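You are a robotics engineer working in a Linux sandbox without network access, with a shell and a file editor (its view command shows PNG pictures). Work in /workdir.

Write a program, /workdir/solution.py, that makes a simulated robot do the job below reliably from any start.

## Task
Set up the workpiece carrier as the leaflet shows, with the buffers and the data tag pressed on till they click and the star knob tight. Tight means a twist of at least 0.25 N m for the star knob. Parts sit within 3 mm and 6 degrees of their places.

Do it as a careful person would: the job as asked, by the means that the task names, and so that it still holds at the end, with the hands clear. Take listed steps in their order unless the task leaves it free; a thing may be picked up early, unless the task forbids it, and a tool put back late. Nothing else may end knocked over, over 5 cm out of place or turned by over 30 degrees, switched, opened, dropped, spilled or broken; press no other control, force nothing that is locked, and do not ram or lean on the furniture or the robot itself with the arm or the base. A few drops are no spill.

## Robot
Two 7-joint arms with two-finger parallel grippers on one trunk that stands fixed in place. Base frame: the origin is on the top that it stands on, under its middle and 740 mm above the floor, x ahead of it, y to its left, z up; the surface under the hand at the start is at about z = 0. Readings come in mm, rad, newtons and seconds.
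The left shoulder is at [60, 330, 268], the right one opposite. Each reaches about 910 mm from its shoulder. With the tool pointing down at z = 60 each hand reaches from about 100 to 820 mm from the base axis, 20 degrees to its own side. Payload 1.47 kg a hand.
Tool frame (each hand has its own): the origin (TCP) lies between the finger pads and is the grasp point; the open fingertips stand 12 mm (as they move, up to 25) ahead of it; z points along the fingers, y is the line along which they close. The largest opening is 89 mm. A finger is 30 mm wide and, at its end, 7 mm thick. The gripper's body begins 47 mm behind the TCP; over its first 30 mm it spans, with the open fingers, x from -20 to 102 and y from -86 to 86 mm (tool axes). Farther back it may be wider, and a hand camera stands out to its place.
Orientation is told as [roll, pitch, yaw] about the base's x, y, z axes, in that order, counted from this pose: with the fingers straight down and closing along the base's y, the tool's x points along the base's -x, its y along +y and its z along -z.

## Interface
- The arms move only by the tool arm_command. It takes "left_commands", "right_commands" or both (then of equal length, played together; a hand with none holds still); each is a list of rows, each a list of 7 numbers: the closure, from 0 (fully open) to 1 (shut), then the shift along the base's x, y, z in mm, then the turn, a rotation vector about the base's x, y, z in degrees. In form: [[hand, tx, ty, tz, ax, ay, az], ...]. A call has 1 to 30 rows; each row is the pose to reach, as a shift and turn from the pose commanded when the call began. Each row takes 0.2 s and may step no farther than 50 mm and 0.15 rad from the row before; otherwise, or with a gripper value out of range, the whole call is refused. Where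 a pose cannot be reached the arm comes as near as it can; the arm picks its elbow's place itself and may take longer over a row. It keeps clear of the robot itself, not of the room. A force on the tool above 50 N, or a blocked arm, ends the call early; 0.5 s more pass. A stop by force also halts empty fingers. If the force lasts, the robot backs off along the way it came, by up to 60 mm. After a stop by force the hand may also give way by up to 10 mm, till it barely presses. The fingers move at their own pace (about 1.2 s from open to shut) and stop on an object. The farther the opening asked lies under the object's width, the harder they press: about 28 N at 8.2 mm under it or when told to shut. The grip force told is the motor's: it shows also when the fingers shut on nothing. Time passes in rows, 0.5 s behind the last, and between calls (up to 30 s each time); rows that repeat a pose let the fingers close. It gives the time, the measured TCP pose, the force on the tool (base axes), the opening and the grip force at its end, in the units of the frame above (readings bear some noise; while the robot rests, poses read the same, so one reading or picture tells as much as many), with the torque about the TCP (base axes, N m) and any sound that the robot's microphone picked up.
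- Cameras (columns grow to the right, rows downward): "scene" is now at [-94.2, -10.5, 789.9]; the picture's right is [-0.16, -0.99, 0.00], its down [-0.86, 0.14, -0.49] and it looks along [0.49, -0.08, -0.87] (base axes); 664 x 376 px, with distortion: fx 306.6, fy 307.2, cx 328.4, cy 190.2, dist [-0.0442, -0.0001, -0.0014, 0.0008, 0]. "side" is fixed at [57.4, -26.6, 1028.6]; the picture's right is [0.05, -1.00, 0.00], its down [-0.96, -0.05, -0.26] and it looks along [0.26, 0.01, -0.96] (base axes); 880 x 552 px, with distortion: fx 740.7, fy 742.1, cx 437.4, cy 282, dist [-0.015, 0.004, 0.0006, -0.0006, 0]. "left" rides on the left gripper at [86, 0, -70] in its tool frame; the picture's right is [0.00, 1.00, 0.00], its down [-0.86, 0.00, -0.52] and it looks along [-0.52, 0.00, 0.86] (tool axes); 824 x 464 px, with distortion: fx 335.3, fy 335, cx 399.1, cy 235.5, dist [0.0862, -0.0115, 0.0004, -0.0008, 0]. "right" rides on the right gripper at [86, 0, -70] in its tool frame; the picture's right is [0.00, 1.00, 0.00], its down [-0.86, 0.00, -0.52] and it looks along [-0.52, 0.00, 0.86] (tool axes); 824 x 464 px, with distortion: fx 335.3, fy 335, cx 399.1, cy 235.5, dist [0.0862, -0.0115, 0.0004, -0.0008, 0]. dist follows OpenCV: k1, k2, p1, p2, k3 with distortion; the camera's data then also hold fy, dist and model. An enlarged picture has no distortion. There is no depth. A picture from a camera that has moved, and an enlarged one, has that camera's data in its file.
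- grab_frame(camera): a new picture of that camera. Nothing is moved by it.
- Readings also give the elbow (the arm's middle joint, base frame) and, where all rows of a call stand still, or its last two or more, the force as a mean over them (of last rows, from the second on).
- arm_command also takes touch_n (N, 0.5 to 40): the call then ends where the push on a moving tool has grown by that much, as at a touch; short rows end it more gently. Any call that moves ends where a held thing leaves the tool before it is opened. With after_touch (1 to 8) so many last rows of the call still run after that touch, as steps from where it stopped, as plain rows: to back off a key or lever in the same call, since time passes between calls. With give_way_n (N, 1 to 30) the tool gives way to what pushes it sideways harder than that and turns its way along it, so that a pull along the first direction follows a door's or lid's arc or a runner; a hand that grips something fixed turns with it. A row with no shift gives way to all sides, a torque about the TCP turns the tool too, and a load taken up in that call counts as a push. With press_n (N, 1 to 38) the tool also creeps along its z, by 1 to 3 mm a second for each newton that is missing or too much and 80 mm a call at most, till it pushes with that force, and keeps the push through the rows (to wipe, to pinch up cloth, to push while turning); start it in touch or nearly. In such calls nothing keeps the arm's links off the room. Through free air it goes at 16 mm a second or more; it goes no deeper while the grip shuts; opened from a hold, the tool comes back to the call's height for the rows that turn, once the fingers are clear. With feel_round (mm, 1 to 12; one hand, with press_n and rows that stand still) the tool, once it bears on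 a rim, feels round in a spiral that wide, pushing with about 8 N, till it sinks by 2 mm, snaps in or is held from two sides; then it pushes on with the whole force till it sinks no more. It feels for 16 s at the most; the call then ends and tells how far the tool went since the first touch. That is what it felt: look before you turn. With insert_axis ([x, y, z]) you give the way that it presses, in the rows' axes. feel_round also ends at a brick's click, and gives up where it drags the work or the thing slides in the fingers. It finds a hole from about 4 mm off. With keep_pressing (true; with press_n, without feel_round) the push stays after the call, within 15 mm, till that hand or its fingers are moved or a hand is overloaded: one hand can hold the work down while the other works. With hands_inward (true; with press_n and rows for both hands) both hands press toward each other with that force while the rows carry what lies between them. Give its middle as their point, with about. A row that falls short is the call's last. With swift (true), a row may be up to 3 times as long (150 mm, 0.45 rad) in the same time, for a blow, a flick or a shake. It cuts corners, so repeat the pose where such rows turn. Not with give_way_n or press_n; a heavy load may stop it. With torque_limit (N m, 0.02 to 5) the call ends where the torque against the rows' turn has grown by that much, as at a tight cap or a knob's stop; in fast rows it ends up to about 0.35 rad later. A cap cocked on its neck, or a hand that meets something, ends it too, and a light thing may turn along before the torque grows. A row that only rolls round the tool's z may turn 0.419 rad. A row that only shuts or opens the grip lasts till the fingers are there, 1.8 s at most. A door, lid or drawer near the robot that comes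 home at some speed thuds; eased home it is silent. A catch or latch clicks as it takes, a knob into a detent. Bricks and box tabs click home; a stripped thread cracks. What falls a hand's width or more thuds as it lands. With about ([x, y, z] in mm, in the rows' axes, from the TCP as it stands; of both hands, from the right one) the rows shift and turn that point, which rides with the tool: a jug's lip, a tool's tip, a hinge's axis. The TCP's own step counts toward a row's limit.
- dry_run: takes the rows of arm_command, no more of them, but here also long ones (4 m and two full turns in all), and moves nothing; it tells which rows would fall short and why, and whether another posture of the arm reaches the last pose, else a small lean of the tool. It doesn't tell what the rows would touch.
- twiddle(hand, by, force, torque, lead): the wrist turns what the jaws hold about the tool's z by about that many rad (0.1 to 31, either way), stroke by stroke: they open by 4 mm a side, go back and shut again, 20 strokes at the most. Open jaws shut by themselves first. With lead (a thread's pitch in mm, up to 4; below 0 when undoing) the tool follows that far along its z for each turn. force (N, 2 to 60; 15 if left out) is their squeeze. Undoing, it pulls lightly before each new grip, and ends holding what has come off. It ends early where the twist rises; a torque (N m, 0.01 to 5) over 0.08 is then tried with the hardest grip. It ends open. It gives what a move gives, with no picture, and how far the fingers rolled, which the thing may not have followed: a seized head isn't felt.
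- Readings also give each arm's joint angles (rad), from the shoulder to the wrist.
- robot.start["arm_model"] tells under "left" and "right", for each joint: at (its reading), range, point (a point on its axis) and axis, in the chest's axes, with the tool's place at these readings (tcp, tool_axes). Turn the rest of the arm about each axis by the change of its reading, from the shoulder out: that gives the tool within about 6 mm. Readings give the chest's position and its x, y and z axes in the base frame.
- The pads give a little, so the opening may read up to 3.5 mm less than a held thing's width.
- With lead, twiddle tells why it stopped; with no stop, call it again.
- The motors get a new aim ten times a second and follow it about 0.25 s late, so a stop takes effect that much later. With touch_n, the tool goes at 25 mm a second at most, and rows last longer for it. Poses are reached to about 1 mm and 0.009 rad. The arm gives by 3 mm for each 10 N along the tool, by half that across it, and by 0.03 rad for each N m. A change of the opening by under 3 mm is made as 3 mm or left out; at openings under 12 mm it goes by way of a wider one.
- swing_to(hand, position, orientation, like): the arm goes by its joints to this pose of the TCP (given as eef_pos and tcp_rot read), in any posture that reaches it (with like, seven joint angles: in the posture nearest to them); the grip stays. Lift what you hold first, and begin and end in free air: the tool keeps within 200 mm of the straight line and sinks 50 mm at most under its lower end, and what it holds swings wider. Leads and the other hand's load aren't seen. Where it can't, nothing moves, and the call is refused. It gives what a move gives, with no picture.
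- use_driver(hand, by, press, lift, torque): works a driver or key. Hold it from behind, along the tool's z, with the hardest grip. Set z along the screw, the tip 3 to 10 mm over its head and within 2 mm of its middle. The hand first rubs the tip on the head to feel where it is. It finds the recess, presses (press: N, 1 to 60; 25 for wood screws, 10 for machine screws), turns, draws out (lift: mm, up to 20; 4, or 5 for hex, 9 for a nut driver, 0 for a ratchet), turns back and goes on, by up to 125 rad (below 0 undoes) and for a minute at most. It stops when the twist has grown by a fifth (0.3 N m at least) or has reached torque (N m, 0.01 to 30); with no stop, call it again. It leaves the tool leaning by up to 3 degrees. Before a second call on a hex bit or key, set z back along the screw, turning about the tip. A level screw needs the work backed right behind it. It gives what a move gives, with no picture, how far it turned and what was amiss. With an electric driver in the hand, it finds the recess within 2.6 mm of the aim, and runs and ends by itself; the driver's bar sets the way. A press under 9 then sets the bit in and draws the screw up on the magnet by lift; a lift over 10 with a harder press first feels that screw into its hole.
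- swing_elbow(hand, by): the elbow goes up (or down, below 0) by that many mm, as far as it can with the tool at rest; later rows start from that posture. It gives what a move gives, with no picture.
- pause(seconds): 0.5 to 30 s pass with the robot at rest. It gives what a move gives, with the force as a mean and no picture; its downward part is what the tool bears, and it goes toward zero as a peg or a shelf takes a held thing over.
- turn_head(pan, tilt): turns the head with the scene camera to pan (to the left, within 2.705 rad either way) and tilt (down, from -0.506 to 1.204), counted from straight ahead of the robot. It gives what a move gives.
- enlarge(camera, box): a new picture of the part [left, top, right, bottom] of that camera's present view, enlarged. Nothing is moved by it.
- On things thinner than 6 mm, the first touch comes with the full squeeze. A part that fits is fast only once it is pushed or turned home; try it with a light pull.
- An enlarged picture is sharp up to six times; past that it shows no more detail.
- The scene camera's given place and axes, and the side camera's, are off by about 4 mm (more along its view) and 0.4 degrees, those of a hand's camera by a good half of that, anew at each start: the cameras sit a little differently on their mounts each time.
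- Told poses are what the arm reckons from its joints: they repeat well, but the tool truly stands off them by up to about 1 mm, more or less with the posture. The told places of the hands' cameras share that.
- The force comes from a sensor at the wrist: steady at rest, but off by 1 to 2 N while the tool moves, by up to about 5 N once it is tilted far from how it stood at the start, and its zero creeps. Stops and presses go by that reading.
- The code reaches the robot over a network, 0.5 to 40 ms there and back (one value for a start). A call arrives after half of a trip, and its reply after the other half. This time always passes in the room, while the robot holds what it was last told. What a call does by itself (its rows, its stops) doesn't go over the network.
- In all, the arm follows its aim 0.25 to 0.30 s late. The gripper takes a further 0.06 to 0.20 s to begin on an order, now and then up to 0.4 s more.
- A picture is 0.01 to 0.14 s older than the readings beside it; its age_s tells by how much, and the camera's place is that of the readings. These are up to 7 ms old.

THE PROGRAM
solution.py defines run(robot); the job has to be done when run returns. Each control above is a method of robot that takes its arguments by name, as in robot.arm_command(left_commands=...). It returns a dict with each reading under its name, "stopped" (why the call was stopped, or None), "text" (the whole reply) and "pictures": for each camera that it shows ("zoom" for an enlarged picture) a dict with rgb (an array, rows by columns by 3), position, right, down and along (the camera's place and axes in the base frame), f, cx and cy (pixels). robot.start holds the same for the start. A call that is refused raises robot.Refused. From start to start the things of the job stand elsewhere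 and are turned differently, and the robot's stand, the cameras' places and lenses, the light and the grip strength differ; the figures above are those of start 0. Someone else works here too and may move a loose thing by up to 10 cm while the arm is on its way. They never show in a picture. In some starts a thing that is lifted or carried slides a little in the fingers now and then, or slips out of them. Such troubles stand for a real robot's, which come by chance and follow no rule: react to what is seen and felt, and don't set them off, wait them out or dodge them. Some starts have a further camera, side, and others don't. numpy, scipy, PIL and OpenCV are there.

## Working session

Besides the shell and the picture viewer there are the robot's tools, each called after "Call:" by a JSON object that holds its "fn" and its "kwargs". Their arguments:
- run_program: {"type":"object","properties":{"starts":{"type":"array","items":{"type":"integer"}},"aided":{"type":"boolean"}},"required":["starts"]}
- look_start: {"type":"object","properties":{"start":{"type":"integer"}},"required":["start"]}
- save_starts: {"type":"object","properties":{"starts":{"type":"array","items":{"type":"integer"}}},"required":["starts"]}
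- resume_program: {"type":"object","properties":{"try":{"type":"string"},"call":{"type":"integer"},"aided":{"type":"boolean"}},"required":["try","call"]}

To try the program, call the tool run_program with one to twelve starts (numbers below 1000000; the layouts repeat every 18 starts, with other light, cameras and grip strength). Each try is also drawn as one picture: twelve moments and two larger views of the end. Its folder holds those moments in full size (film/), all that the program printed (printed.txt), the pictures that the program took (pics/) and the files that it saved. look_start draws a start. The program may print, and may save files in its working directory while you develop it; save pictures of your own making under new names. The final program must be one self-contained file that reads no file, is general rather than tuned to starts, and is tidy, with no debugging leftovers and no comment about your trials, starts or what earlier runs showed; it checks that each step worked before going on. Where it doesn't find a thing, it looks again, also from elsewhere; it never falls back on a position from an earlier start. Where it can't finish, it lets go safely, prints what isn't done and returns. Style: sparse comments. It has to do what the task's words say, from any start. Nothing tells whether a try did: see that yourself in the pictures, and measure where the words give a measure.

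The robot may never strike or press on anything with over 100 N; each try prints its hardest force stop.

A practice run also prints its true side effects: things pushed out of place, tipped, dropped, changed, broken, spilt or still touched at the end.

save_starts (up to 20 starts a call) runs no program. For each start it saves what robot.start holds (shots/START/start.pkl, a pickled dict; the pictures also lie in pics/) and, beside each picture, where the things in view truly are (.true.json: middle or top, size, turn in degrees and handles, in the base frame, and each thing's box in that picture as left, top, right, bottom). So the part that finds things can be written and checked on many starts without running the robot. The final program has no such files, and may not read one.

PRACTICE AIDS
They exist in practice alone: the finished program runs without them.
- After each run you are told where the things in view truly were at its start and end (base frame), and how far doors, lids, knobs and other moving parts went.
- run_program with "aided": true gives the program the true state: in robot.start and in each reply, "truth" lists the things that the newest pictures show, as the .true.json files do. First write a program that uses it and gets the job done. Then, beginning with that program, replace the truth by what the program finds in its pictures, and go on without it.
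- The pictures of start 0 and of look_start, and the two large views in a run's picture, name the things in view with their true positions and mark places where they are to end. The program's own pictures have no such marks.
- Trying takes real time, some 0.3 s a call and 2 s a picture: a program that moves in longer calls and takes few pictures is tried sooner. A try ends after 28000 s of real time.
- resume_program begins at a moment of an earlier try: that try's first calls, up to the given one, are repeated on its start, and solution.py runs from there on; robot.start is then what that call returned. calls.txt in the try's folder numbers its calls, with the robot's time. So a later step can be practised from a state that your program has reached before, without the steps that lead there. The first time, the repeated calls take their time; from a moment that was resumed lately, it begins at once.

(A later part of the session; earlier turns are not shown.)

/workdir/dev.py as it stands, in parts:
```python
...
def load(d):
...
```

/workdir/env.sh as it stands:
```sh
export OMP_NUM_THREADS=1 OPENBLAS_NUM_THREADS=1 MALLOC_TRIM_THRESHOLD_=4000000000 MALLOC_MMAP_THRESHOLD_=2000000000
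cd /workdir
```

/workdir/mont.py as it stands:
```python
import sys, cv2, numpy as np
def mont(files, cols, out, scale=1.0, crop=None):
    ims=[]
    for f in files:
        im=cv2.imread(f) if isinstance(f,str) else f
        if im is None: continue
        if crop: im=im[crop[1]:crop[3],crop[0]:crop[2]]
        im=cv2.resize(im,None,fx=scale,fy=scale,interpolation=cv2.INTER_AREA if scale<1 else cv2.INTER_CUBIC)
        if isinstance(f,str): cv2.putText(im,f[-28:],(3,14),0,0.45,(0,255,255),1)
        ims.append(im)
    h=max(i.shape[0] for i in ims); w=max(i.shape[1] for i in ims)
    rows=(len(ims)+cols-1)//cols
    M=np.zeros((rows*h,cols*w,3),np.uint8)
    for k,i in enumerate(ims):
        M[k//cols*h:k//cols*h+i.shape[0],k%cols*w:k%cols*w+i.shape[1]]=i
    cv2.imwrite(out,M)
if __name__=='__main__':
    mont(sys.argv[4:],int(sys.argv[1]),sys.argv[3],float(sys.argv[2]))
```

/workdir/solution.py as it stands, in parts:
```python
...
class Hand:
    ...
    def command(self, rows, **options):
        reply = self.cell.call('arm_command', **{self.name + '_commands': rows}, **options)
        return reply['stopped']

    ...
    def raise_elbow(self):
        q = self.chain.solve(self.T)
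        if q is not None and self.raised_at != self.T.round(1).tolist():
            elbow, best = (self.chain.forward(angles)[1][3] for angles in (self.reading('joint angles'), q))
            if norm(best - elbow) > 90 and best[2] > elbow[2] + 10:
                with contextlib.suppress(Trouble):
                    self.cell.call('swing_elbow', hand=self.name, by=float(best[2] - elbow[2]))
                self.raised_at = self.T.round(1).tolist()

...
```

Call:
{"fn": "run_program", "kwargs": {"starts": [204,205,206,207,208,209,210,211,212,213,214,215]}}

```text
start 204: the program ran to its end; ended at 965 s after 521 calls; force stops 0; side effects: none; picture: runs/045_start204/film.png
truly, at the start (base frame, mm): carrier plate middle [334.0, -46.0, 39.0], turned 15.0 degrees; brass bush middle [482.0, -317.0, 12.0], turned 86.0 degrees; thin locating pin middle [161.0, -179.0, 11.0], turned 80.0 degrees; brass bush middle [311.0, -352.0, 22.0], turned -92.0 degrees; thick locating pin middle [255.0, -320.0, 32.0], turned -92.0 degrees; nest plate middle [383.0, -294.0, 38.0], turned -92.0 degrees; thick washer middle [251.0, 220.0, 16.0], turned -94.0 degrees; corner buffer middle [401.0, 203.0, 22.0], turned 30.0 degrees; corner buffer middle [388.0, 121.0, 22.0], turned 49.0 degrees; corner buffer middle [355.0, 304.0, 22.0], turned 120.0 degrees; corner buffer middle [312.0, 204.0, 22.0], turned 90.0 degrees; star knob middle [247.0, 160.0, 26.0], turned 86.0 degrees; data tag middle [256.0, 279.0, 19.0], turned 86.0 degrees; leaflet middle [570.0, -52.0, 133.0], turned -92.0 degrees; buffer board middle [311.0, 215.0, 9.0], turned -94.0 degrees; pin board middle [318.0, -292.0, 15.0], turned -92.0 degrees
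truly, at the end (base frame, mm): carrier plate middle [334.0, -46.0, 39.0], turned 15.0 degrees; brass bush middle [369.0, -37.0, 17.0], turned 112.0 degrees; thin locating pin middle [300.0, -55.0, 37.0], turned 65.0 degrees; brass bush middle [300.0, -55.0, 18.0], turned -50.0 degrees; thick locating pin middle [370.0, -37.0, 37.0], turned -160.0 degrees; nest plate middle [335.0, -45.0, 49.0], turned 15.0 degrees; thick washer middle [334.0, -46.0, 61.0], turned -51.0 degrees; corner buffer middle [270.0, -130.0, 30.0], turned -14.0 degrees; corner buffer middle [237.0, -6.0, 30.0], turned 23.0 degrees; corner buffer middle [432.0, -86.0, 30.0], turned 26.0 degrees; corner buffer middle [399.0, 37.0, 30.0], turned 67.0 degrees; star knob middle [334.0, -46.0, 79.0], turned -8.0 degrees; data tag middle [349.0, -101.0, 27.0], turned -31.0 degrees; orange wiper middle [302.0, 507.0, 19.0], its own corners [[203.0, 486.0, 26.0], [215.0, 563.0, 1.0], [401.0, 606.0, 1.0], [273.0, 462.0, 10.0]], 28% lying open; pin board middle [318.0, -292.0, 15.0], turned -92.0 degrees; blue t-shirt middle [522.0, 526.0, 46.0], its own corners (two of the hem, then the upper outer ends) [[423.0, 569.0, 2.0], [455.0, 550.0, 1.0], [425.0, 486.0, 31.0], [425.0, 501.0, 4.0]], the middle of its top edge [580.0, 504.0, 79.0], 13% lying open
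the bush did not come along; looking again

start 205: the program ran to its end; ended at 831 s after 449 calls; force stops 0; side effects: none; picture: runs/045_start205/film.png
truly, at the start (base frame, mm): carrier plate middle [270.0, -44.0, 39.0], turned -23.0 degrees; brass bush middle [326.0, -222.0, 22.0], turned -87.0 degrees; thin locating pin middle [199.0, -376.0, 27.0], turned -138.0 degrees; brass bush middle [331.0, -342.0, 22.0], turned -87.0 degrees; thick locating pin middle [195.0, -233.0, 27.0], turned 172.0 degrees; nest plate middle [398.0, -279.0, 38.0], turned -87.0 degrees; thick washer middle [365.0, 320.0, 13.0], turned 28.0 degrees; corner buffer middle [394.0, 112.0, 17.0], turned 26.0 degrees; corner buffer middle [428.0, 241.0, 22.0], turned 141.0 degrees; corner buffer middle [330.0, 240.0, 22.0], turned -149.0 degrees; corner buffer middle [320.0, 175.0, 22.0], turned 90.0 degrees; star knob middle [232.0, 165.0, 26.0], turned 0.0 degrees; data tag middle [245.0, 289.0, 19.0], turned -53.0 degrees; leaflet middle [575.0, -35.0, 133.0], turned -87.0 degrees; buffer board middle [320.0, 220.0, 9.0], turned -90.0 degrees; orange wiper middle [302.0, 507.0, 19.0], its own corners [[203.0, 486.0, 26.0], [215.0, 563.0, 1.0], [401.0, 606.0, 1.0], [273.0, 463.0, 10.0]], 28% lying open
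truly, at the end (base frame, mm): carrier plate middle [270.0, -43.0, 39.0], turned -23.0 degrees; brass bush middle [237.0, -29.0, 18.0], turned -1.0 degrees; thin locating pin middle [237.0, -29.0, 37.0], turned 51.0 degrees; brass bush middle [304.0, -57.0, 17.0], turned -44.0 degrees; thick locating pin middle [304.0, -57.0, 37.0], turned -64.0 degrees; nest plate middle [271.0, -43.0, 49.0], turned -23.0 degrees; thick washer middle [270.0, -44.0, 61.0], turned 84.0 degrees; corner buffer middle [323.0, -135.0, 30.0], turned -44.0 degrees; corner buffer middle [218.0, 48.0, 30.0], turned 94.0 degrees; corner buffer middle [168.0, -70.0, 30.0], turned 155.0 degrees; corner buffer middle [373.0, -17.0, 30.0], turned 68.0 degrees; star knob middle [270.0, -43.0, 79.0], turned -85.0 degrees; data tag middle [248.0, -96.0, 27.0], turned 21.0 degrees; orange wiper middle [302.0, 507.0, 19.0], its own corners [[203.0, 486.0, 26.0], [215.0, 563.0, 1.0], [401.0, 606.0, 1.0], [273.0, 463.0, 10.0]], 28% lying open; blue t-shirt middle [521.0, 526.0, 46.0], its own corners (two of the hem, then the upper outer ends) [[423.0, 569.0, 2.0], [455.0, 551.0, 1.0], [424.0, 486.0, 31.0], [425.0, 501.0, 4.0]], the middle of its top edge [580.0, 505.0, 79.0], 13% lying open; pin board middle [333.0, -282.0, 15.0], turned -87.0 degrees
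the buffer is not between the fingers; looking again

start 206: the program ran to its end; ended at 1164 s after 718 calls; force stops 0; side effects: none; picture: runs/045_start206/film.png
truly, at the start (base frame, mm): carrier plate middle [353.0, 17.0, 39.0], turned 127.0 degrees; brass bush middle [260.0, -293.0, 12.0], turned -173.0 degrees; thin locating pin middle [325.0, -205.0, 32.0], turned -91.0 degrees; brass bush middle [284.0, -399.0, 12.0], turned 111.0 degrees; thick locating pin middle [207.0, -191.0, 11.0], turned -91.0 degrees; nest plate middle [451.0, -238.0, 38.0], turned -91.0 degrees; thick washer middle [448.0, 369.0, 14.0], turned -112.0 degrees; corner buffer middle [398.0, 286.0, 22.0], turned 170.0 degrees; corner buffer middle [447.0, 183.0, 22.0], turned 12.0 degrees; corner buffer middle [494.0, 259.0, 17.0], turned 100.0 degrees; corner buffer middle [372.0, 198.0, 22.0], turned -94.0 degrees; star knob middle [189.0, 178.0, 14.0], turned 79.0 degrees; data tag middle [341.0, 355.0, 19.0], turned 2.0 degrees; leaflet middle [624.0, -20.0, 133.0], turned -89.0 degrees; buffer board middle [370.0, 270.0, 9.0], turned -90.0 degrees; orange wiper middle [352.0, 557.0, 19.0], its own corners [[253.0, 536.0, 26.0], [265.0, 613.0, 1.0], [451.0, 656.0, 1.0], [323.0, 512.0, 10.0]], 28% lying open
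truly, at the end (base frame, mm): carrier plate middle [353.0, 16.0, 39.0], turned 127.0 degrees; brass bush middle [375.0, -12.0, 18.0], turned 133.0 degrees; thin locating pin middle [375.0, -12.0, 37.0], turned -76.0 degrees; brass bush middle [331.0, 46.0, 17.0], turned 87.0 degrees; thick locating pin middle [331.0, 46.0, 37.0], turned 103.0 degrees; nest plate middle [353.0, 17.0, 49.0], turned 127.0 degrees; thick washer middle [352.0, 17.0, 61.0], turned -107.0 degrees; corner buffer middle [455.0, -11.0, 30.0], turned 113.0 degrees; corner buffer middle [251.0, 44.0, 30.0], turned -21.0 degrees; corner buffer middle [352.0, 122.0, 30.0], turned 100.0 degrees; corner buffer middle [353.0, -89.0, 30.0], turned -115.0 degrees; star knob middle [353.0, 17.0, 79.0], turned 167.0 degrees; data tag middle [398.0, 51.0, 27.0], turned -35.0 degrees; orange wiper middle [352.0, 557.0, 19.0], its own corners [[253.0, 536.0, 26.0], [265.0, 613.0, 1.0], [451.0, 656.0, 1.0], [323.0, 512.0, 10.0]], 28% lying open; buffer board middle [370.0, 270.0, 9.0], turned -90.0 degrees; pin board middle [386.0, -236.0, 15.0], turned -91.0 degrees
the buffer is not in its seat; looking again

start 207: the program ran to its end; ended at 803 s after 438 calls; force stops 0; side effects: none; picture: runs/045_start207/film.png
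truly, at the start (base frame, mm): carrier plate middle [262.0, -34.0, 39.0], turned 64.0 degrees; brass bush middle [326.0, -234.0, 22.0], turned -81.0 degrees; thin locating pin middle [165.0, -299.0, 11.0], turned 99.0 degrees; brass bush middle [345.0, -353.0, 22.0], turned -81.0 degrees; thick locating pin middle [366.0, -449.0, 11.0], turned 10.0 degrees; nest plate middle [405.0, -282.0, 38.0], turned -81.0 degrees; thick washer middle [262.0, 254.0, 16.0], turned -91.0 degrees; corner buffer middle [388.0, 296.0, 22.0], turned 89.0 degrees; corner buffer middle [417.0, 225.0, 22.0], turned -67.0 degrees; corner buffer middle [332.0, 160.0, 22.0], turned -81.0 degrees; corner buffer middle [350.0, 233.0, 22.0], turned 29.0 degrees; star knob middle [266.0, 170.0, 26.0], turned 70.0 degrees; data tag middle [263.0, 314.0, 19.0], turned 89.0 degrees; leaflet middle [585.0, -30.0, 133.0], turned -90.0 degrees; buffer board middle [322.0, 253.0, 9.0], turned -91.0 degrees; pin board middle [341.0, -292.0, 15.0], turned -81.0 degrees
truly, at the end (base frame, mm): carrier plate middle [262.0, -34.0, 39.0], turned 64.0 degrees; brass bush middle [277.0, -1.0, 17.0], turned -46.0 degrees; thin locating pin middle [246.0, -66.0, 37.0], turned 176.0 degrees; brass bush middle [246.0, -67.0, 18.0], turned -26.0 degrees; thick locating pin middle [277.0, -1.0, 37.0], turned 99.0 degrees; nest plate middle [262.0, -34.0, 49.0], turned 64.0 degrees; thick washer middle [263.0, -34.0, 61.0], turned -124.0 degrees; corner buffer middle [356.0, 14.0, 30.0], turned 49.0 degrees; corner buffer middle [283.0, -137.0, 30.0], turned -120.0 degrees; corner buffer middle [241.0, 69.0, 30.0], turned -105.0 degrees; corner buffer middle [168.0, -82.0, 30.0], turned -25.0 degrees;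 star knob middle [262.0, -34.0, 79.0], turned 13.0 degrees; data tag middle [313.0, -59.0, 27.0], turned 138.0 degrees; orange wiper middle [302.0, 507.0, 19.0], its own corners [[203.0, 486.0, 26.0], [215.0, 563.0, 1.0], [401.0, 606.0, 1.0], [273.0, 462.0, 10.0]], 28% lying open; pin board middle [341.0, -293.0, 15.0], turned -81.0 degrees; blue t-shirt middle [522.0, 526.0, 46.0], its own corners (two of the hem, then the upper outer ends) [[423.0, 569.0, 2.0], [455.0, 550.0, 1.0], [425.0, 486.0, 31.0], [425.0, 501.0, 4.0]], the middle of its top edge [580.0, 504.0, 79.0], 13% lying open

start 208: the program ran to its end; ended at 1088 s after 564 calls; force stops 0; side effects: none; picture: runs/045_start208/film.png
truly, at the start (base frame, mm): carrier plate middle [296.0, 7.0, 39.0], turned 98.0 degrees; brass bush middle [395.0, -111.0, 12.0], turned 110.0 degrees; thin locating pin middle [208.0, -205.0, 32.0], turned -90.0 degrees; brass bush middle [265.0, -295.0, 22.0], turned -90.0 degrees; thick locating pin middle [160.0, -349.0, 27.0], turned 120.0 degrees; nest plate middle [335.0, -235.0, 38.0], turned -90.0 degrees; thick washer middle [395.0, 311.0, 10.0], turned 87.0 degrees; corner buffer middle [391.0, 177.0, 18.0], turned -91.0 degrees; corner buffer middle [392.0, 236.0, 17.0], turned 83.0 degrees; corner buffer middle [352.0, 376.0, 17.0], turned -41.0 degrees; corner buffer middle [295.0, 249.0, 22.0], turned 154.0 degrees; star knob middle [241.0, 154.0, 15.0], turned 118.0 degrees; data tag middle [249.0, 317.0, 19.0], turned -33.0 degrees; leaflet middle [536.0, 34.0, 133.0], turned -90.0 degrees; blue t-shirt middle [472.0, 576.0, 46.0], its own corners (two of the hem, then the upper outer ends) [[373.0, 619.0, 2.0], [405.0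, 600.0, 1.0], [375.0, 536.0, 31.0], [375.0, 551.0, 4.0]], the middle of its top edge [530.0, 554.0, 79.0], 13% lying open; buffer board middle [270.0, 270.0, 9.0], turned -90.0 degrees
truly, at the end (base frame, mm): carrier plate middle [296.0, 7.0, 39.0], turned 98.0 degrees; brass bush middle [291.0, 43.0, 17.0], turned -157.0 degrees; thin locating pin middle [302.0, -28.0, 37.0], turned 41.0 degrees; brass bush middle [302.0, -28.0, 18.0], turned 22.0 degrees; thick locating pin middle [291.0, 43.0, 37.0], turned -26.0 degrees; nest plate middle [297.0, 8.0, 49.0], turned 98.0 degrees; thick washer middle [296.0, 7.0, 61.0], turned 140.0 degrees; corner buffer middle [244.0, -85.0, 30.0], turned -67.0 degrees; corner buffer middle [371.0, -67.0, 30.0], turned 72.0 degrees; corner buffer middle [348.0, 99.0, 30.0], turned -18.0 degrees; corner buffer middle [221.0, 81.0, 30.0], turned 76.0 degrees; star knob middle [296.0, 7.0, 79.0], turned -25.0 degrees; data tag middle [352.0, 15.0, 27.0], turned 36.0 degrees; orange wiper middle [252.0, 557.0, 19.0], its own corners [[153.0, 536.0, 26.0], [165.0, 613.0, 1.0], [351.0, 656.0, 1.0], [223.0, 512.0, 10.0]], 28% lying open; blue t-shirt middle [472.0, 576.0, 46.0], its own corners (two of the hem, then the upper outer ends) [[373.0, 619.0, 2.0], [405.0, 600.0, 1.0], [375.0, 536.0, 31.0], [375.0, 551.0, 4.0]], the middle of its top edge [530.0, 554.0, 79.0], 13% lying open; buffer board middle [270.0, 270.0, 9.0], turned -90.0 degrees
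the bush is not between the fingers; looking again
the thick pin did not come along; looking again

start 209: the program ran to its end; ended at 1085 s after 593 calls; force stops 0; side effects: none; picture: runs/045_start209/film.png
truly, at the start (base frame, mm): carrier plate middle [223.0, -38.0, 39.0], turned 156.0 degrees; brass bush middle [329.0, -227.0, 22.0], turned -93.0 degrees; thin locating pin middle [197.0, -313.0, 27.0], turned 150.0 degrees; brass bush middle [254.0, -405.0, 12.0], turned 44.0 degrees; thick locating pin middle [173.0, -193.0, 11.0], turned -92.0 degrees; nest plate middle [396.0, -290.0, 38.0], turned -93.0 degrees; thick washer middle [396.0, 319.0, 14.0], turned 151.0 degrees; corner buffer middle [413.0, 240.0, 22.0], turned -178.0 degrees; corner buffer middle [243.0, 131.0, 22.0], turned -34.0 degrees; corner buffer middle [334.0, 322.0, 20.0], turned 42.0 degrees; corner buffer middle [304.0, 205.0, 22.0], turned -104.0 degrees; star knob middle [311.0, 40.0, 14.0], turned -98.0 degrees; data tag middle [259.0, 331.0, 15.0], turned -180.0 degrees; leaflet middle [568.0, -55.0, 133.0], turned -92.0 degrees; buffer board middle [320.0, 220.0, 9.0], turned -90.0 degrees; pin board middle [331.0, -288.0, 15.0], turned -93.0 degrees
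truly, at the end (base frame, mm): carrier plate middle [224.0, -39.0, 39.0], turned 156.0 degrees; brass bush middle [257.0, -54.0, 18.0], turned -30.0 degrees; thin locating pin middle [257.0, -53.0, 37.0], turned -52.0 degrees; brass bush middle [191.0, -24.0, 18.0], turned -34.0 degrees; thick locating pin middle [191.0, -24.0, 37.0], turned -60.0 degrees; nest plate middle [224.0, -39.0, 49.0], turned 156.0 degrees; thick washer middle [223.0, -39.0, 61.0], turned -176.0 degrees; corner buffer middle [274.0, -132.0, 30.0], turned 126.0 degrees; corner buffer middle [326.0, -15.0, 30.0], turned -25.0 degrees; corner buffer middle [173.0, 53.0, 30.0], turned 50.0 degrees; corner buffer middle [121.0, -64.0, 30.0], turned 170.0 degrees; star knob middle [223.0, -39.0, 79.0], turned 58.0 degrees; data tag middle [247.0, 13.0, 27.0], turned -125.0 degrees; orange wiper middle [302.0, 507.0, 19.0], its own corners [[203.0, 486.0, 26.0], [215.0, 563.0, 1.0], [401.0, 606.0, 1.0], [273.0, 462.0, 10.0]], 28% lying open; blue t-shirt middle [522.0, 526.0, 46.0], its own corners (two of the hem, then the upper outer ends) [[423.0, 569.0, 2.0], [455.0, 550.0, 1.0], [425.0, 486.0, 31.0], [425.0, 501.0, 4.0]], the middle of its top edge [580.0, 504.0, 79.0], 13% lying open; pin board middle [331.0, -288.0, 15.0], turned -93.0 degrees
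the buffer is not in its seat; looking again

start 210: the program ran to its end; ended at 815 s after 453 calls; force stops 0; side effects: none; picture: runs/045_start210/film.png
truly, at the start (base frame, mm): carrier plate middle [289.0, 23.0, 39.0], turned -91.0 degrees; brass bush middle [278.0, -178.0, 22.0], turned -89.0 degrees; thin locating pin middle [222.0, -209.0, 32.0], turned -89.0 degrees; brass bush middle [280.0, -298.0, 22.0], turned -89.0 degrees; thick locating pin middle [197.0, -104.0, 11.0], turned 176.0 degrees; nest plate middle [349.0, -237.0, 38.0], turned -89.0 degrees; thick washer middle [224.0, 155.0, 4.0], turned -87.0 degrees; corner buffer middle [367.0, 357.0, 22.0], turned 125.0 degrees; corner buffer middle [347.0, 176.0, 22.0], turned 125.0 degrees; corner buffer middle [358.0, 290.0, 22.0], turned 63.0 degrees; corner buffer middle [270.0, 225.0, 22.0], turned 90.0 degrees; star knob middle [172.0, 219.0, 26.0], turned 167.0 degrees; data tag middle [266.0, 283.0, 19.0], turned -155.0 degrees; leaflet middle [520.0, 65.0, 133.0], turned -90.0 degrees; blue t-shirt middle [471.0, 576.0, 46.0], its own corners (two of the hem, then the upper outer ends) [[373.0, 619.0, 2.0], [405.0, 601.0, 1.0], [374.0, 536.0, 31.0], [375.0, 551.0, 4.0]], the middle of its top edge [530.0, 555.0, 79.0], 13% lying open; orange wiper middle [252.0, 557.0, 19.0], its own corners [[153.0, 536.0, 26.0], [165.0, 613.0, 1.0], [351.0, 656.0, 1.0], [223.0, 513.0, 10.0]], 28% lying open
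truly, at the end (base frame, mm): carrier plate middle [290.0, 23.0, 39.0], turned -92.0 degrees; brass bush middle [291.0, 58.0, 18.0], turned -61.0 degrees; thin locating pin middle [291.0, 58.0, 37.0], turned -150.0 degrees; brass bush middle [289.0, -13.0, 17.0], turned -29.0 degrees; thick locating pin middle [289.0, -14.0, 37.0], turned -85.0 degrees; nest plate middle [290.0, 22.0, 49.0], turned -91.0 degrees; thick washer middle [290.0, 22.0, 61.0], turned -55.0 degrees; corner buffer middle [228.0, 108.0, 30.0], turned 62.0 degrees; corner buffer middle [356.0, 105.0, 30.0], turned 112.0 degrees; corner buffer middle [223.0, -60.0, 30.0], turned -55.0 degrees; corner buffer middle [351.0, -63.0, 30.0], turned 69.0 degrees; star knob middle [290.0, 23.0, 79.0], turned 145.0 degrees; data tag middle [233.0, 24.0, 27.0], turned -151.0 degrees; orange wiper middle [252.0, 557.0, 19.0], its own corners [[153.0, 536.0, 26.0], [165.0, 613.0, 1.0], [351.0, 656.0, 1.0], [223.0, 513.0, 10.0]], 28% lying open; blue t-shirt middle [471.0, 576.0, 46.0], its own corners (two of the hem, then the upper outer ends) [[373.0, 619.0, 2.0], [405.0, 601.0, 1.0], [374.0, 536.0, 31.0], [375.0, 551.0, 4.0]], the middle of its top edge [530.0, 555.0, 79.0], 13% lying open; buffer board middle [270.0, 270.0, 9.0], turned -90.0 degrees

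start 211: the program ran to its end; ended at 1077 s after 568 calls; force stops 0; side effects: none; picture: runs/045_start211/film.png
truly, at the start (base frame, mm): carrier plate middle [249.0, -33.0, 39.0], turned 83.0 degrees; brass bush middle [340.0, -231.0, 22.0], turned -85.0 degrees; thin locating pin middle [285.0, -169.0, 11.0], turned -158.0 degrees; brass bush middle [350.0, -351.0, 22.0], turned -85.0 degrees; thick locating pin middle [177.0, -342.0, 11.0], turned -94.0 degrees; nest plate middle [415.0, -285.0, 38.0], turned -85.0 degrees; thick washer middle [229.0, 141.0, 16.0], turned 27.0 degrees; corner buffer middle [449.0, 277.0, 19.0], turned 35.0 degrees; corner buffer middle [426.0, 139.0, 22.0], turned -75.0 degrees; corner buffer middle [366.0, 228.0, 22.0], turned 35.0 degrees; corner buffer middle [337.0, 130.0, 22.0], turned -123.0 degrees; star knob middle [271.0, 285.0, 26.0], turned -12.0 degrees; data tag middle [325.0, 298.0, 19.0], turned -82.0 degrees; leaflet middle [585.0, -30.0, 133.0], turned -90.0 degrees; buffer board middle [332.0, 204.0, 9.0], turned -89.0 degrees; pin board middle [350.0, -291.0, 15.0], turned -85.0 degrees
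truly, at the end (base frame, mm): carrier plate middle [249.0, -33.0, 39.0], turned 83.0 degrees; brass bush middle [245.0, -69.0, 18.0], turned -23.0 degrees; thin locating pin middle [245.0, -69.0, 37.0], turned 142.0 degrees; brass bush middle [254.0, 3.0, 17.0], turned -137.0 degrees; thick locating pin middle [254.0, 3.0, 37.0], turned 59.0 degrees; nest plate middle [250.0, -33.0, 49.0], turned 83.0 degrees; thick washer middle [249.0, -33.0, 61.0], turned 6.0 degrees; corner buffer middle [323.0, 42.0, 30.0], turned 53.0 degrees; corner buffer middle [196.0, 58.0, 30.0], turned -93.0 degrees; corner buffer middle [302.0, -125.0, 30.0], turned -9.0 degrees; corner buffer middle [175.0, -109.0, 30.0], turned -156.0 degrees; star knob middle [249.0, -33.0, 79.0], turned 125.0 degrees; data tag middle [306.0, -41.0, 27.0], turned -20.0 degrees; orange wiper middle [302.0, 507.0, 19.0], its own corners [[203.0, 486.0, 26.0], [215.0, 563.0, 1.0], [401.0, 606.0, 1.0], [273.0, 463.0, 10.0]], 28% lying open; blue t-shirt middle [521.0, 526.0, 46.0], its own corners (two of the hem, then the upper outer ends) [[423.0, 569.0, 2.0], [455.0, 551.0, 1.0], [424.0, 486.0, 31.0], [425.0, 501.0, 4.0]], the middle of its top edge [580.0, 505.0, 79.0], 13% lying open; pin board middle [350.0, -291.0, 15.0], turned -85.0 degrees
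stopped in row 12 (right hand): the held thing left the tool; looking again
the bush did not come along; looking again

start 212: the program ran to its end; ended at 1147 s after 584 calls; force stops 0; side effects: none; picture: runs/045_start212/film.png
truly, at the start (base frame, mm): carrier plate middle [234.0, 65.0, 39.0], turned -88.0 degrees; brass bush middle [98.0, -133.0, 12.0], turned -27.0 degrees; thin locating pin middle [213.0, -70.0, 27.0], turned 124.0 degrees; brass bush middle [441.0, -158.0, 12.0], turned 84.0 degrees; thick locating pin middle [200.0, -366.0, 11.0], turned 172.0 degrees; nest plate middle [330.0, -208.0, 38.0], turned -97.0 degrees; thick washer middle [295.0, 227.0, 10.0], turned -123.0 degrees; corner buffer middle [355.0, 425.0, 22.0], turned -32.0 degrees; corner buffer middle [348.0, 296.0, 22.0], turned 111.0 degrees; corner buffer middle [374.0, 361.0, 17.0], turned 167.0 degrees; corner buffer middle [214.0, 368.0, 22.0], turned 64.0 degrees; star knob middle [186.0, 228.0, 17.0], turned 61.0 degrees; data tag middle [288.0, 343.0, 19.0], turned 174.0 degrees; leaflet middle [517.0, 104.0, 133.0], turned -90.0 degrees; blue t-shirt middle [472.0, 626.0, 46.0], its own corners (two of the hem, then the upper outer ends) [[373.0, 669.0, 2.0], [405.0, 650.0, 1.0], [375.0, 586.0, 31.0], [375.0, 601.0, 4.0]], the middle of its top edge [530.0, 604.0, 79.0], 13% lying open; orange wiper middle [252.0, 607.0, 19.0], its own corners [[153.0, 586.0, 26.0], [165.0, 663.0, 1.0], [351.0, 706.0, 1.0], [223.0, 562.0, 10.0]], 28% lying open
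truly, at the end (base frame, mm): carrier plate middle [233.0, 64.0, 39.0], turned -88.0 degrees; brass bush middle [234.0, 28.0, 17.0], turned 85.0 degrees; thin locating pin middle [233.0, 100.0, 37.0], turned 144.0 degrees; brass bush middle [233.0, 100.0, 18.0], turned 176.0 degrees; thick locating pin middle [235.0, 28.0, 37.0], turned 119.0 degrees; nest plate middle [234.0, 64.0, 49.0], turned -89.0 degrees; thick washer middle [233.0, 64.0, 61.0], turned 81.0 degrees; corner buffer middle [295.0, 150.0, 30.0], turned -76.0 degrees; corner buffer middle [167.0, 146.0, 30.0], turned 95.0 degrees; corner buffer middle [172.0, -22.0, 30.0], turned -31.0 degrees; corner buffer middle [300.0, -18.0, 30.0], turned -123.0 degrees; star knob middle [233.0, 64.0, 79.0], turned 27.0 degrees; data tag middle [177.0, 62.0, 27.0], turned 51.0 degrees; orange wiper middle [252.0, 607.0, 19.0], its own corners [[153.0, 586.0, 26.0], [165.0, 663.0, 1.0], [351.0, 706.0, 1.0], [223.0, 562.0, 10.0]], 28% lying open; buffer board middle [253.0, 336.0, 9.0], turned -90.0 degrees; blue t-shirt middle [472.0, 626.0, 46.0], its own corners (two of the hem, then the upper outer ends) [[373.0, 669.0, 2.0], [405.0, 650.0, 1.0], [375.0, 586.0, 31.0], [375.0, 601.0, 4.0]], the middle of its top edge [530.0, 604.0, 79.0], 13% lying open
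the buffer has moved; looking again

start 213: the program ran to its end; ended at 959 s after 559 calls; force stops 0; side effects: none; picture: runs/045_start213/film.png
truly, at the start (base frame, mm): carrier plate middle [296.0, 10.0, 39.0], turned 122.0 degrees; brass bush middle [365.0, -175.0, 22.0], turned -90.0 degrees; thin locating pin middle [194.0, -192.0, 11.0], turned 91.0 degrees; brass bush middle [507.0, -311.0, 14.0], turned 90.0 degrees; thick locating pin middle [247.0, -294.0, 27.0], turned 43.0 degrees; nest plate middle [435.0, -235.0, 38.0], turned -90.0 degrees; thick washer middle [415.0, 171.0, 14.0], turned 161.0 degrees; corner buffer middle [494.0, 224.0, 17.0], turned -99.0 degrees; corner buffer middle [357.0, 338.0, 22.0], turned 3.0 degrees; corner buffer middle [297.0, 312.0, 22.0], turned 177.0 degrees; corner buffer middle [328.0, 234.0, 22.0], turned -115.0 degrees; star knob middle [431.0, 342.0, 26.0], turned -73.0 degrees; data tag middle [275.0, 158.0, 15.0], turned 1.0 degrees; orange wiper middle [352.0, 557.0, 19.0], its own corners [[253.0, 536.0, 26.0], [265.0, 613.0, 1.0], [451.0, 656.0, 1.0], [323.0, 512.0, 10.0]], 28% lying open; leaflet middle [635.0, 20.0, 133.0], turned -90.0 degrees; pin board middle [370.0, -235.0, 15.0], turned -90.0 degrees
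truly, at the end (base frame, mm): carrier plate middle [297.0, 9.0, 39.0], turned 122.0 degrees; brass bush middle [316.0, -21.0, 18.0], turned -35.0 degrees; thin locating pin middle [316.0, -21.0, 37.0], turned -129.0 degrees; brass bush middle [277.0, 40.0, 17.0], turned 131.0 degrees; thick locating pin middle [277.0, 40.0, 37.0], turned -156.0 degrees; nest plate middle [297.0, 9.0, 49.0], turned 122.0 degrees; thick washer middle [296.0, 10.0, 61.0], turned 45.0 degrees; corner buffer middle [307.0, 114.0, 30.0], turned 169.0 degrees; corner buffer middle [287.0, -96.0, 30.0], turned -36.0 degrees; corner buffer middle [396.0, -28.0, 30.0], turned 159.0 degrees; corner buffer middle [198.0, 47.0, 30.0], turned -141.0 degrees; star knob middle [297.0, 9.0, 79.0], turned 147.0 degrees; data tag middle [345.0, 39.0, 27.0], turned -42.0 degrees; orange wiper middle [352.0, 557.0, 19.0], its own corners [[253.0, 536.0, 26.0], [265.0, 613.0, 1.0], [451.0, 656.0, 1.0], [323.0, 512.0, 10.0]], 28% lying open; buffer board middle [370.0, 270.0, 9.0], turned -90.0 degrees; pin board middle [370.0, -235.0, 15.0], turned -90.0 degrees

start 214: the program ran to its end; ended at 1443 s after 1756 calls; force stops 0; side effects: none; picture: runs/045_start214/film.png
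truly, at the start (base frame, mm): carrier plate middle [222.0, 14.0, 39.0], turned -101.0 degrees; brass bush middle [434.0, -149.0, 12.0], turned -75.0 degrees; thin locating pin middle [283.0, -399.0, 11.0], turned -6.0 degrees; brass bush middle [394.0, -294.0, 12.0], turned -158.0 degrees; thick locating pin middle [149.0, -205.0, 27.0], turned -159.0 degrees; nest plate middle [335.0, -235.0, 38.0], turned -90.0 degrees; thick washer middle [210.0, 270.0, 16.0], turned -90.0 degrees; corner buffer middle [339.0, 165.0, 18.0], turned -76.0 degrees; corner buffer middle [335.0, 225.0, 22.0], turned 90.0 degrees; corner buffer middle [278.0, 165.0, 18.0], turned 72.0 degrees; corner buffer middle [270.0, 225.0, 22.0], turned 90.0 degrees; star knob middle [200.0, 184.0, 26.0], turned -174.0 degrees; data tag middle [239.0, 335.0, 19.0], turned -97.0 degrees; leaflet middle [518.0, 126.0, 133.0], turned -89.0 degrees; pin board middle [270.0, -235.0, 15.0], turned -90.0 degrees; buffer board middle [270.0, 270.0, 9.0], turned -90.0 degrees
truly, at the end (base frame, mm): carrier plate middle [222.0, 14.0, 39.0], turned -101.0 degrees; brass bush middle [215.0, -22.0, 17.0], turned -86.0 degrees; thin locating pin middle [229.0, 49.0, 37.0], turned 23.0 degrees; brass bush middle [229.0, 49.0, 18.0], turned -56.0 degrees; thick locating pin middle [215.0, -21.0, 37.0], turned 100.0 degrees; nest plate middle [222.0, 14.0, 49.0], turned -101.0 degrees; thick washer middle [222.0, 14.0, 61.0], turned 151.0 degrees; corner buffer middle [175.0, 108.0, 30.0], turned 163.0 degrees; corner buffer middle [301.0, 84.0, 30.0], turned 61.0 degrees; corner buffer middle [143.0, -56.0, 30.0], turned 22.0 degrees; corner buffer middle [268.0, -81.0, 30.0], turned 59.0 degrees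; star knob middle [222.0, 14.0, 79.0], turned 146.0 degrees; data tag middle [166.0, 25.0, 27.0], turned -68.0 degrees; orange wiper middle [252.0, 557.0, 19.0], its own corners [[153.0, 536.0, 26.0], [165.0, 613.0, 1.0], [351.0, 656.0, 1.0], [223.0, 512.0, 10.0]], 28% lying open; blue t-shirt middle [472.0, 576.0, 46.0], its own corners (two of the hem, then the upper outer ends) [[373.0, 619.0, 2.0], [405.0, 600.0, 1.0], [375.0, 536.0, 31.0], [375.0, 551.0, 4.0]], the middle of its top edge [530.0, 554.0, 79.0], 13% lying open; buffer board middle [270.0, 270.0, 9.0], turned -90.0 degrees
stopped in row 12 (left hand): the held thing left the tool; looking again
the knob has moved; looking again
the knob cannot be grasped; looking again
the knob cannot be grasped; looking again
the knob cannot be grasped; looking again
the knob cannot be grasped; looking again
the knob cannot be grasped; looking again

start 215: the program ran to its end; ended at 1003 s after 534 calls; force stops 0; side effects: none; picture: runs/045_start215/film.png
truly, at the start (base frame, mm): carrier plate middle [282.0, 16.0, 39.0], turned -92.0 degrees; brass bush middle [442.0, -128.0, 12.0], turned 171.0 degrees; thin locating pin middle [258.0, -205.0, 32.0], turned -90.0 degrees; brass bush middle [315.0, -295.0, 22.0], turned -90.0 degrees; thick locating pin middle [198.0, -307.0, 27.0], turned -68.0 degrees; nest plate middle [385.0, -235.0, 38.0], turned -90.0 degrees; thick washer middle [338.0, 304.0, 16.0], turned -154.0 degrees; corner buffer middle [379.0, 373.0, 19.0], turned 50.0 degrees; corner buffer middle [385.0, 225.0, 22.0], turned 90.0 degrees; corner buffer middle [404.0, 291.0, 22.0], turned -160.0 degrees; corner buffer middle [329.0, 163.0, 17.0], turned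 111.0 degrees; star knob middle [260.0, 210.0, 26.0], turned 90.0 degrees; data tag middle [286.0, 361.0, 19.0], turned -163.0 degrees; leaflet middle [579.0, 40.0, 133.0], turned -90.0 degrees; buffer board middle [320.0, 270.0, 9.0], turned -90.0 degrees; orange wiper middle [302.0, 557.0, 19.0], its own corners [[203.0, 536.0, 26.0], [215.0, 613.0, 1.0], [401.0, 656.0, 1.0], [273.0, 512.0, 10.0]], 28% lying open
truly, at the end (base frame, mm): carrier plate middle [282.0, 16.0, 39.0], turned -92.0 degrees; brass bush middle [281.0, -20.0, 17.0], turned 19.0 degrees; thin locating pin middle [284.0, 52.0, 37.0], turned 64.0 degrees; brass bush middle [283.0, 52.0, 18.0], turned -43.0 degrees; thick locating pin middle [281.0, -20.0, 37.0], turned 103.0 degrees; nest plate middle [283.0, 16.0, 49.0], turned -92.0 degrees; thick washer middle [283.0, 16.0, 61.0], turned -173.0 degrees; corner buffer middle [216.0, -66.0, 30.0], turned 43.0 degrees; corner buffer middle [344.0, -70.0, 30.0], turned 51.0 degrees; corner buffer middle [349.0, 98.0, 30.0], turned 124.0 degrees; corner buffer middle [221.0, 102.0, 30.0], turned 159.0 degrees; star knob middle [282.0, 16.0, 79.0], turned -10.0 degrees; data tag middle [225.0, 18.0, 27.0], turned -155.0 degrees; orange wiper middle [302.0, 557.0, 19.0], its own corners [[203.0, 536.0, 26.0], [215.0, 613.0, 1.0], [401.0, 656.0, 1.0], [273.0, 512.0, 10.0]], 28% lying open; blue t-shirt middle [522.0, 576.0, 46.0], its own corners (two of the hem, then the upper outer ends) [[423.0, 619.0, 2.0], [455.0, 600.0, 1.0], [425.0, 536.0, 31.0], [425.0, 551.0, 4.0]], the middle of its top edge [580.0, 554.0, 79.0], 13% lying open; buffer board middle [320.0, 270.0, 9.0], turned -90.0 degrees
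stopped in row 6 (right hand): the held thing left the tool; looking again
stopped in row 3 (left hand): the held thing left the tool; looking again
```

```bash
cd /workdir; . ./env.sh; cp solution.py v/solution_045.py; python3 - <<'E'
import cv2,numpy as np,glob
ims=[]
for s in range(204,216):
    f=sorted(glob.glob('runs/045_start%d/film/*.png'%s))
    im=cv2.imread([x for x in f if '/11_' in x][0]); h,w=im.shape[:2]
    im=im[int(h*.3):int(h*.75),int(w*.3):int(w*.7)]
    im=cv2.resize(im,(500,316),interpolation=cv2.INTER_CUBIC); cv2.putText(im,str(s),(5,20),0,0.7,(0,255,255),2); ims.append(im)
cv2.imwrite('v/m.png',np.vstack([np.hstack(ims[i:i+3]) for i in range(0,12,3)]))
f=sorted(glob.glob('runs/045_start214/pics/*_zoom.png'),key=lambda x:int(x.split('/')[-1].split('_')[0]))
print(len(f),[x.split('/')[-1].split('_')[0] for x in f[-60:]])
E
awk '{k=$4; if(k==p){n++} else {if(p)printf "%s%s ", p, (n>1?"x"n:""); if(k=="enlarge")printf "[%s %s]",$1,$2; n=1;p=k}} END{print p,n}' runs/045_start214/calls.txt | sed 's/arm_command/a/g; s/dry_run/d/g; s/enlarge/E/g; s/swing_elbow/se/g' | tail -c 2600
```

```text
128 ['423', '437', '443', '448', '451', '457', '465', '472', '475', '478', '483', '491', '497', '505', '508', '514', '522', '529', '532', '535', '541', '546', '550', '557', '562', '568', '571', '790', '794', '800', '804', '811', '814', '1031', '1035', '1042', '1046', '1053', '1056', '1274', '1278', '1284', '1288', '1295', '1298', '1516', '1520', '1526', '1531', '1537', '1540', '1757', '1762', '1768', '1772', '1778', '1781', '1789', '1798', '1810']
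a [40 75.3]E d a se d a [46 104.0]E d a [49 105.9]E d ax2 d [54 112.1]E ax4 d ax3 d a se [66 129.6]E d ax2 [70 136.2]E d ax2 d a [76 145.2]E d ax2 [80 151.8]E d ax2 d a [86 191.0]E d a [89 193.1]E d ax3 d [95 198.4]E ax4 d ax2 [103 210.8]E ax6 [110 219.8]E d ax2 [114 222.2]E ax4 [119 232.3]E d a [122 235.2]E d a [125 237.5]E d ax2 d [130 241.8]E ax4 d ax2 [138 253.9]E ax5 [144 262.2]E d ax2 [148 264.7]E ax4 [153 274.6]E d a [156 276.8]E d a [159 279.1]E se d ax2 d [165 286.8]E ax4 d ax2 [173 301.2]E ax6 [180 310.6]E d a se d ax3 [188 323.6]E ax4 [193 333.7]E d a d a [198 341.7]E d a [201 344.9]E se d ax2 d [207 352.5]E ax4 d ax2 [215 368.7]E ax6 [222 378.6]E d ax2 [226 381.4]E ax4 [231 391.2]E d a [234 394.4]E d a [237 397.1]E se d ax2 d [243 405.3]E ax4 se d ax2 [252 420.5]E ax4 [257 427.1]E d ax2 [261 430.3]E ax4 [266 440.1]E d a se d a [272 447.6]E d a [275 449.5]E d ax2 d [280 454.3]E ax4 d ax3 [289 471.1]E ax5 [295 478.9]E d a [298 482.5]E d a [301 484.7]E dx2 ax2 d [307 511.2]E ax4 d ax7 d a [322 537.0]E d a [325 541.5]E se dx2 ax2 d [332 557.3]E ax4 d a se ax4 d a [346 578.6]E d a [349 581.9]E se d ax2 d [355 588.9]E ax4 d ax3 se [365 608.4]E ax5 [371 616.2]E d a [374 619.1]E d a [377 622.2]E d ax2 d [382 629.9]E ax4 dx5 ax3 se [396 650.6]E ax5 [402 658.8]E d ax2 [406 666.8]E d a [409 669.2]E se d ax2 d [415 679.4]E ax4 se d a [423 693.0]E ax5 [429 701.3]E d a [432 705.1]E d a [435 707.4]E d ax2 d [440 712.9]E ax4 se d a [448 725.7]E ax5 [454 736.2]E d a se swing_to d a [461 750.6]E d a [464 752.4]E se d ax2 d [470 760.8]E ax4 d ax2 [478 774.6]E ax5 [484 783.4]E d a [487 786.8]E d a [490 791.1]E se d ax2 d [496 797.9]E ax2 d a [501 802.5]E d ax2 [505 809.2]E d a se d a se [512 819.5]E d ax2 [516 826.3]E d a se d a [522 846.8]E d a [525 848.9]E se d ax2 dx211 a se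 [743 878.9]E d ax2 [747 885.7]E d ax2 d a [753 894.7]E d ax2 [757 901.5]E d ax2 d a [763 922.2]E d a [766 924.3]E se d ax2 dx211 a [983 951.4]E d ax2 [987 958.1]E d ax2 d a [993 967.0]E d ax2 [997 973.7]E d ax2 d ax2 [1004 1000.1]E d a [1007 1002.1]E se d a dx211 a se [1224 1030.5]E d ax2 [1228 1037.4]E d a d a se [1234 1046.4]E d ax2 [1238 1053.3]E d a se d a [1244 1076.6]E d a [1247 1079.6]E se d ax2 dx211 a se [1465 1110.7]E d ax2 [1469 1117.5]E d ax2 d a [1475 1127.5]E d ax2 [1479 1134.4]E d ax2 d a [1485 1157.5]E d a [1488 1159.5]E se d ax2 dx211 a [1705 1186.8]E d ax2 [1709 1193.5]E d ax2 d a [1715 1202.4]E d ax2 [1719 1209.1]E d ax2 d a [1725 1229.5]E d a [1728 1232.0]E se d a d ax2 d [1736 1247.4]E ax4 se d a [1744 1259.6]E ax2 twiddle a twiddle a twiddle ax2 [1754 1438.6]E d a 1
```

View /workdir/v/m.png

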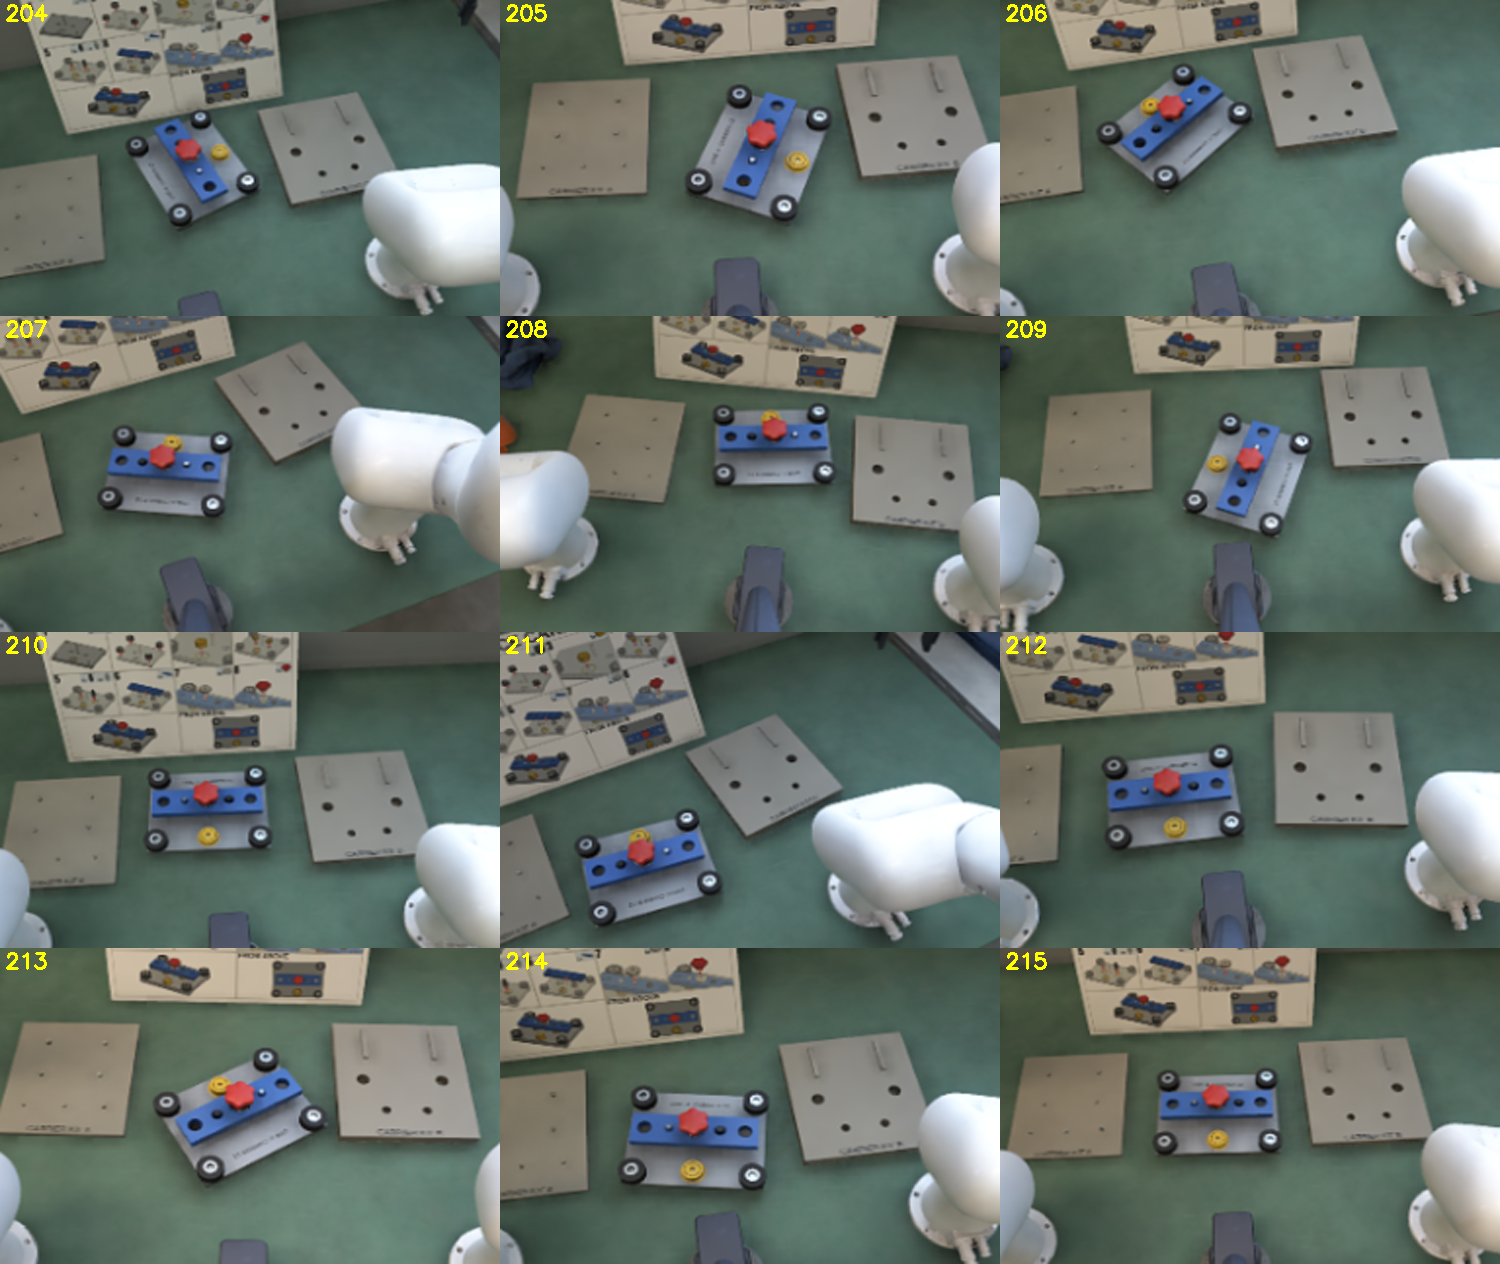

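```bash
cd /workdir; . ./env.sh; P=runs/045_start214/pics; python3 mont.py 3 0.6 v/m.png $P/535_zoom.png $P/541_zoom.png $P/568_zoom.png $P/571_zoom.png $P/1781_zoom.png $P/1789_zoom.png; sed -n 520,536p runs/045_start214/calls.txt; ls runs/045_start214/film; python3 -c "
import json
for n in (541,568,571,1781,1789): d=json.load(open('$P/%d_zoom.json'%n)); print(n,{k:d[k] for k in d if k in ('position','along','down')})"
```

```text
520 843.0 s dry_run
521 846.8 s arm_command
522 846.8 s enlarge
523 846.9 s dry_run
524 848.8 s arm_command
525 848.9 s enlarge
526 852.8 s swing_elbow
527 852.9 s dry_run
528 857.6 s arm_command
529 858.4 s arm_command
530 858.5 s dry_run
531 858.5 s dry_run
532 858.5 s dry_run
533 858.6 s dry_run
534 858.7 s dry_run
535 858.7 s dry_run
536 858.8 s dry_run
00_0s.png
01_40s.png
02_102s.png
03_152s.png
04_248s.png
05_345s.png
06_479s.png
07_664s.png
08_918s.png
09_1073s.png
10_1260s.png
11_1443s.png
541 {'position': [270.1, 232.3, 177.6], 'down': [-0.6953, -0.4986, 0.5177], 'along': [-0.4184, -0.305, -0.8556]}
568 {'position': [290.1, 143.1, 251.5], 'down': [0.0032, 0.8581, 0.5135], 'along': [-0.001, 0.5135, -0.8581]}
571 {'position': [290.5, 341.9, 250.7], 'down': [-0.0021, 0.9608, -0.2774], 'along': [0.0056, -0.2773, -0.9608]}
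1781 {'position': [227.7, 112.0, 252.6], 'down': [-0.0012, 0.8593, 0.5115], 'along': [0.0013, 0.5115, -0.8593]}
1789 {'position': [261.4, 292.6, 175.4], 'down': [-0.6964, -0.494, 0.5206], 'along': [-0.422, -0.3048, -0.8538]}
```

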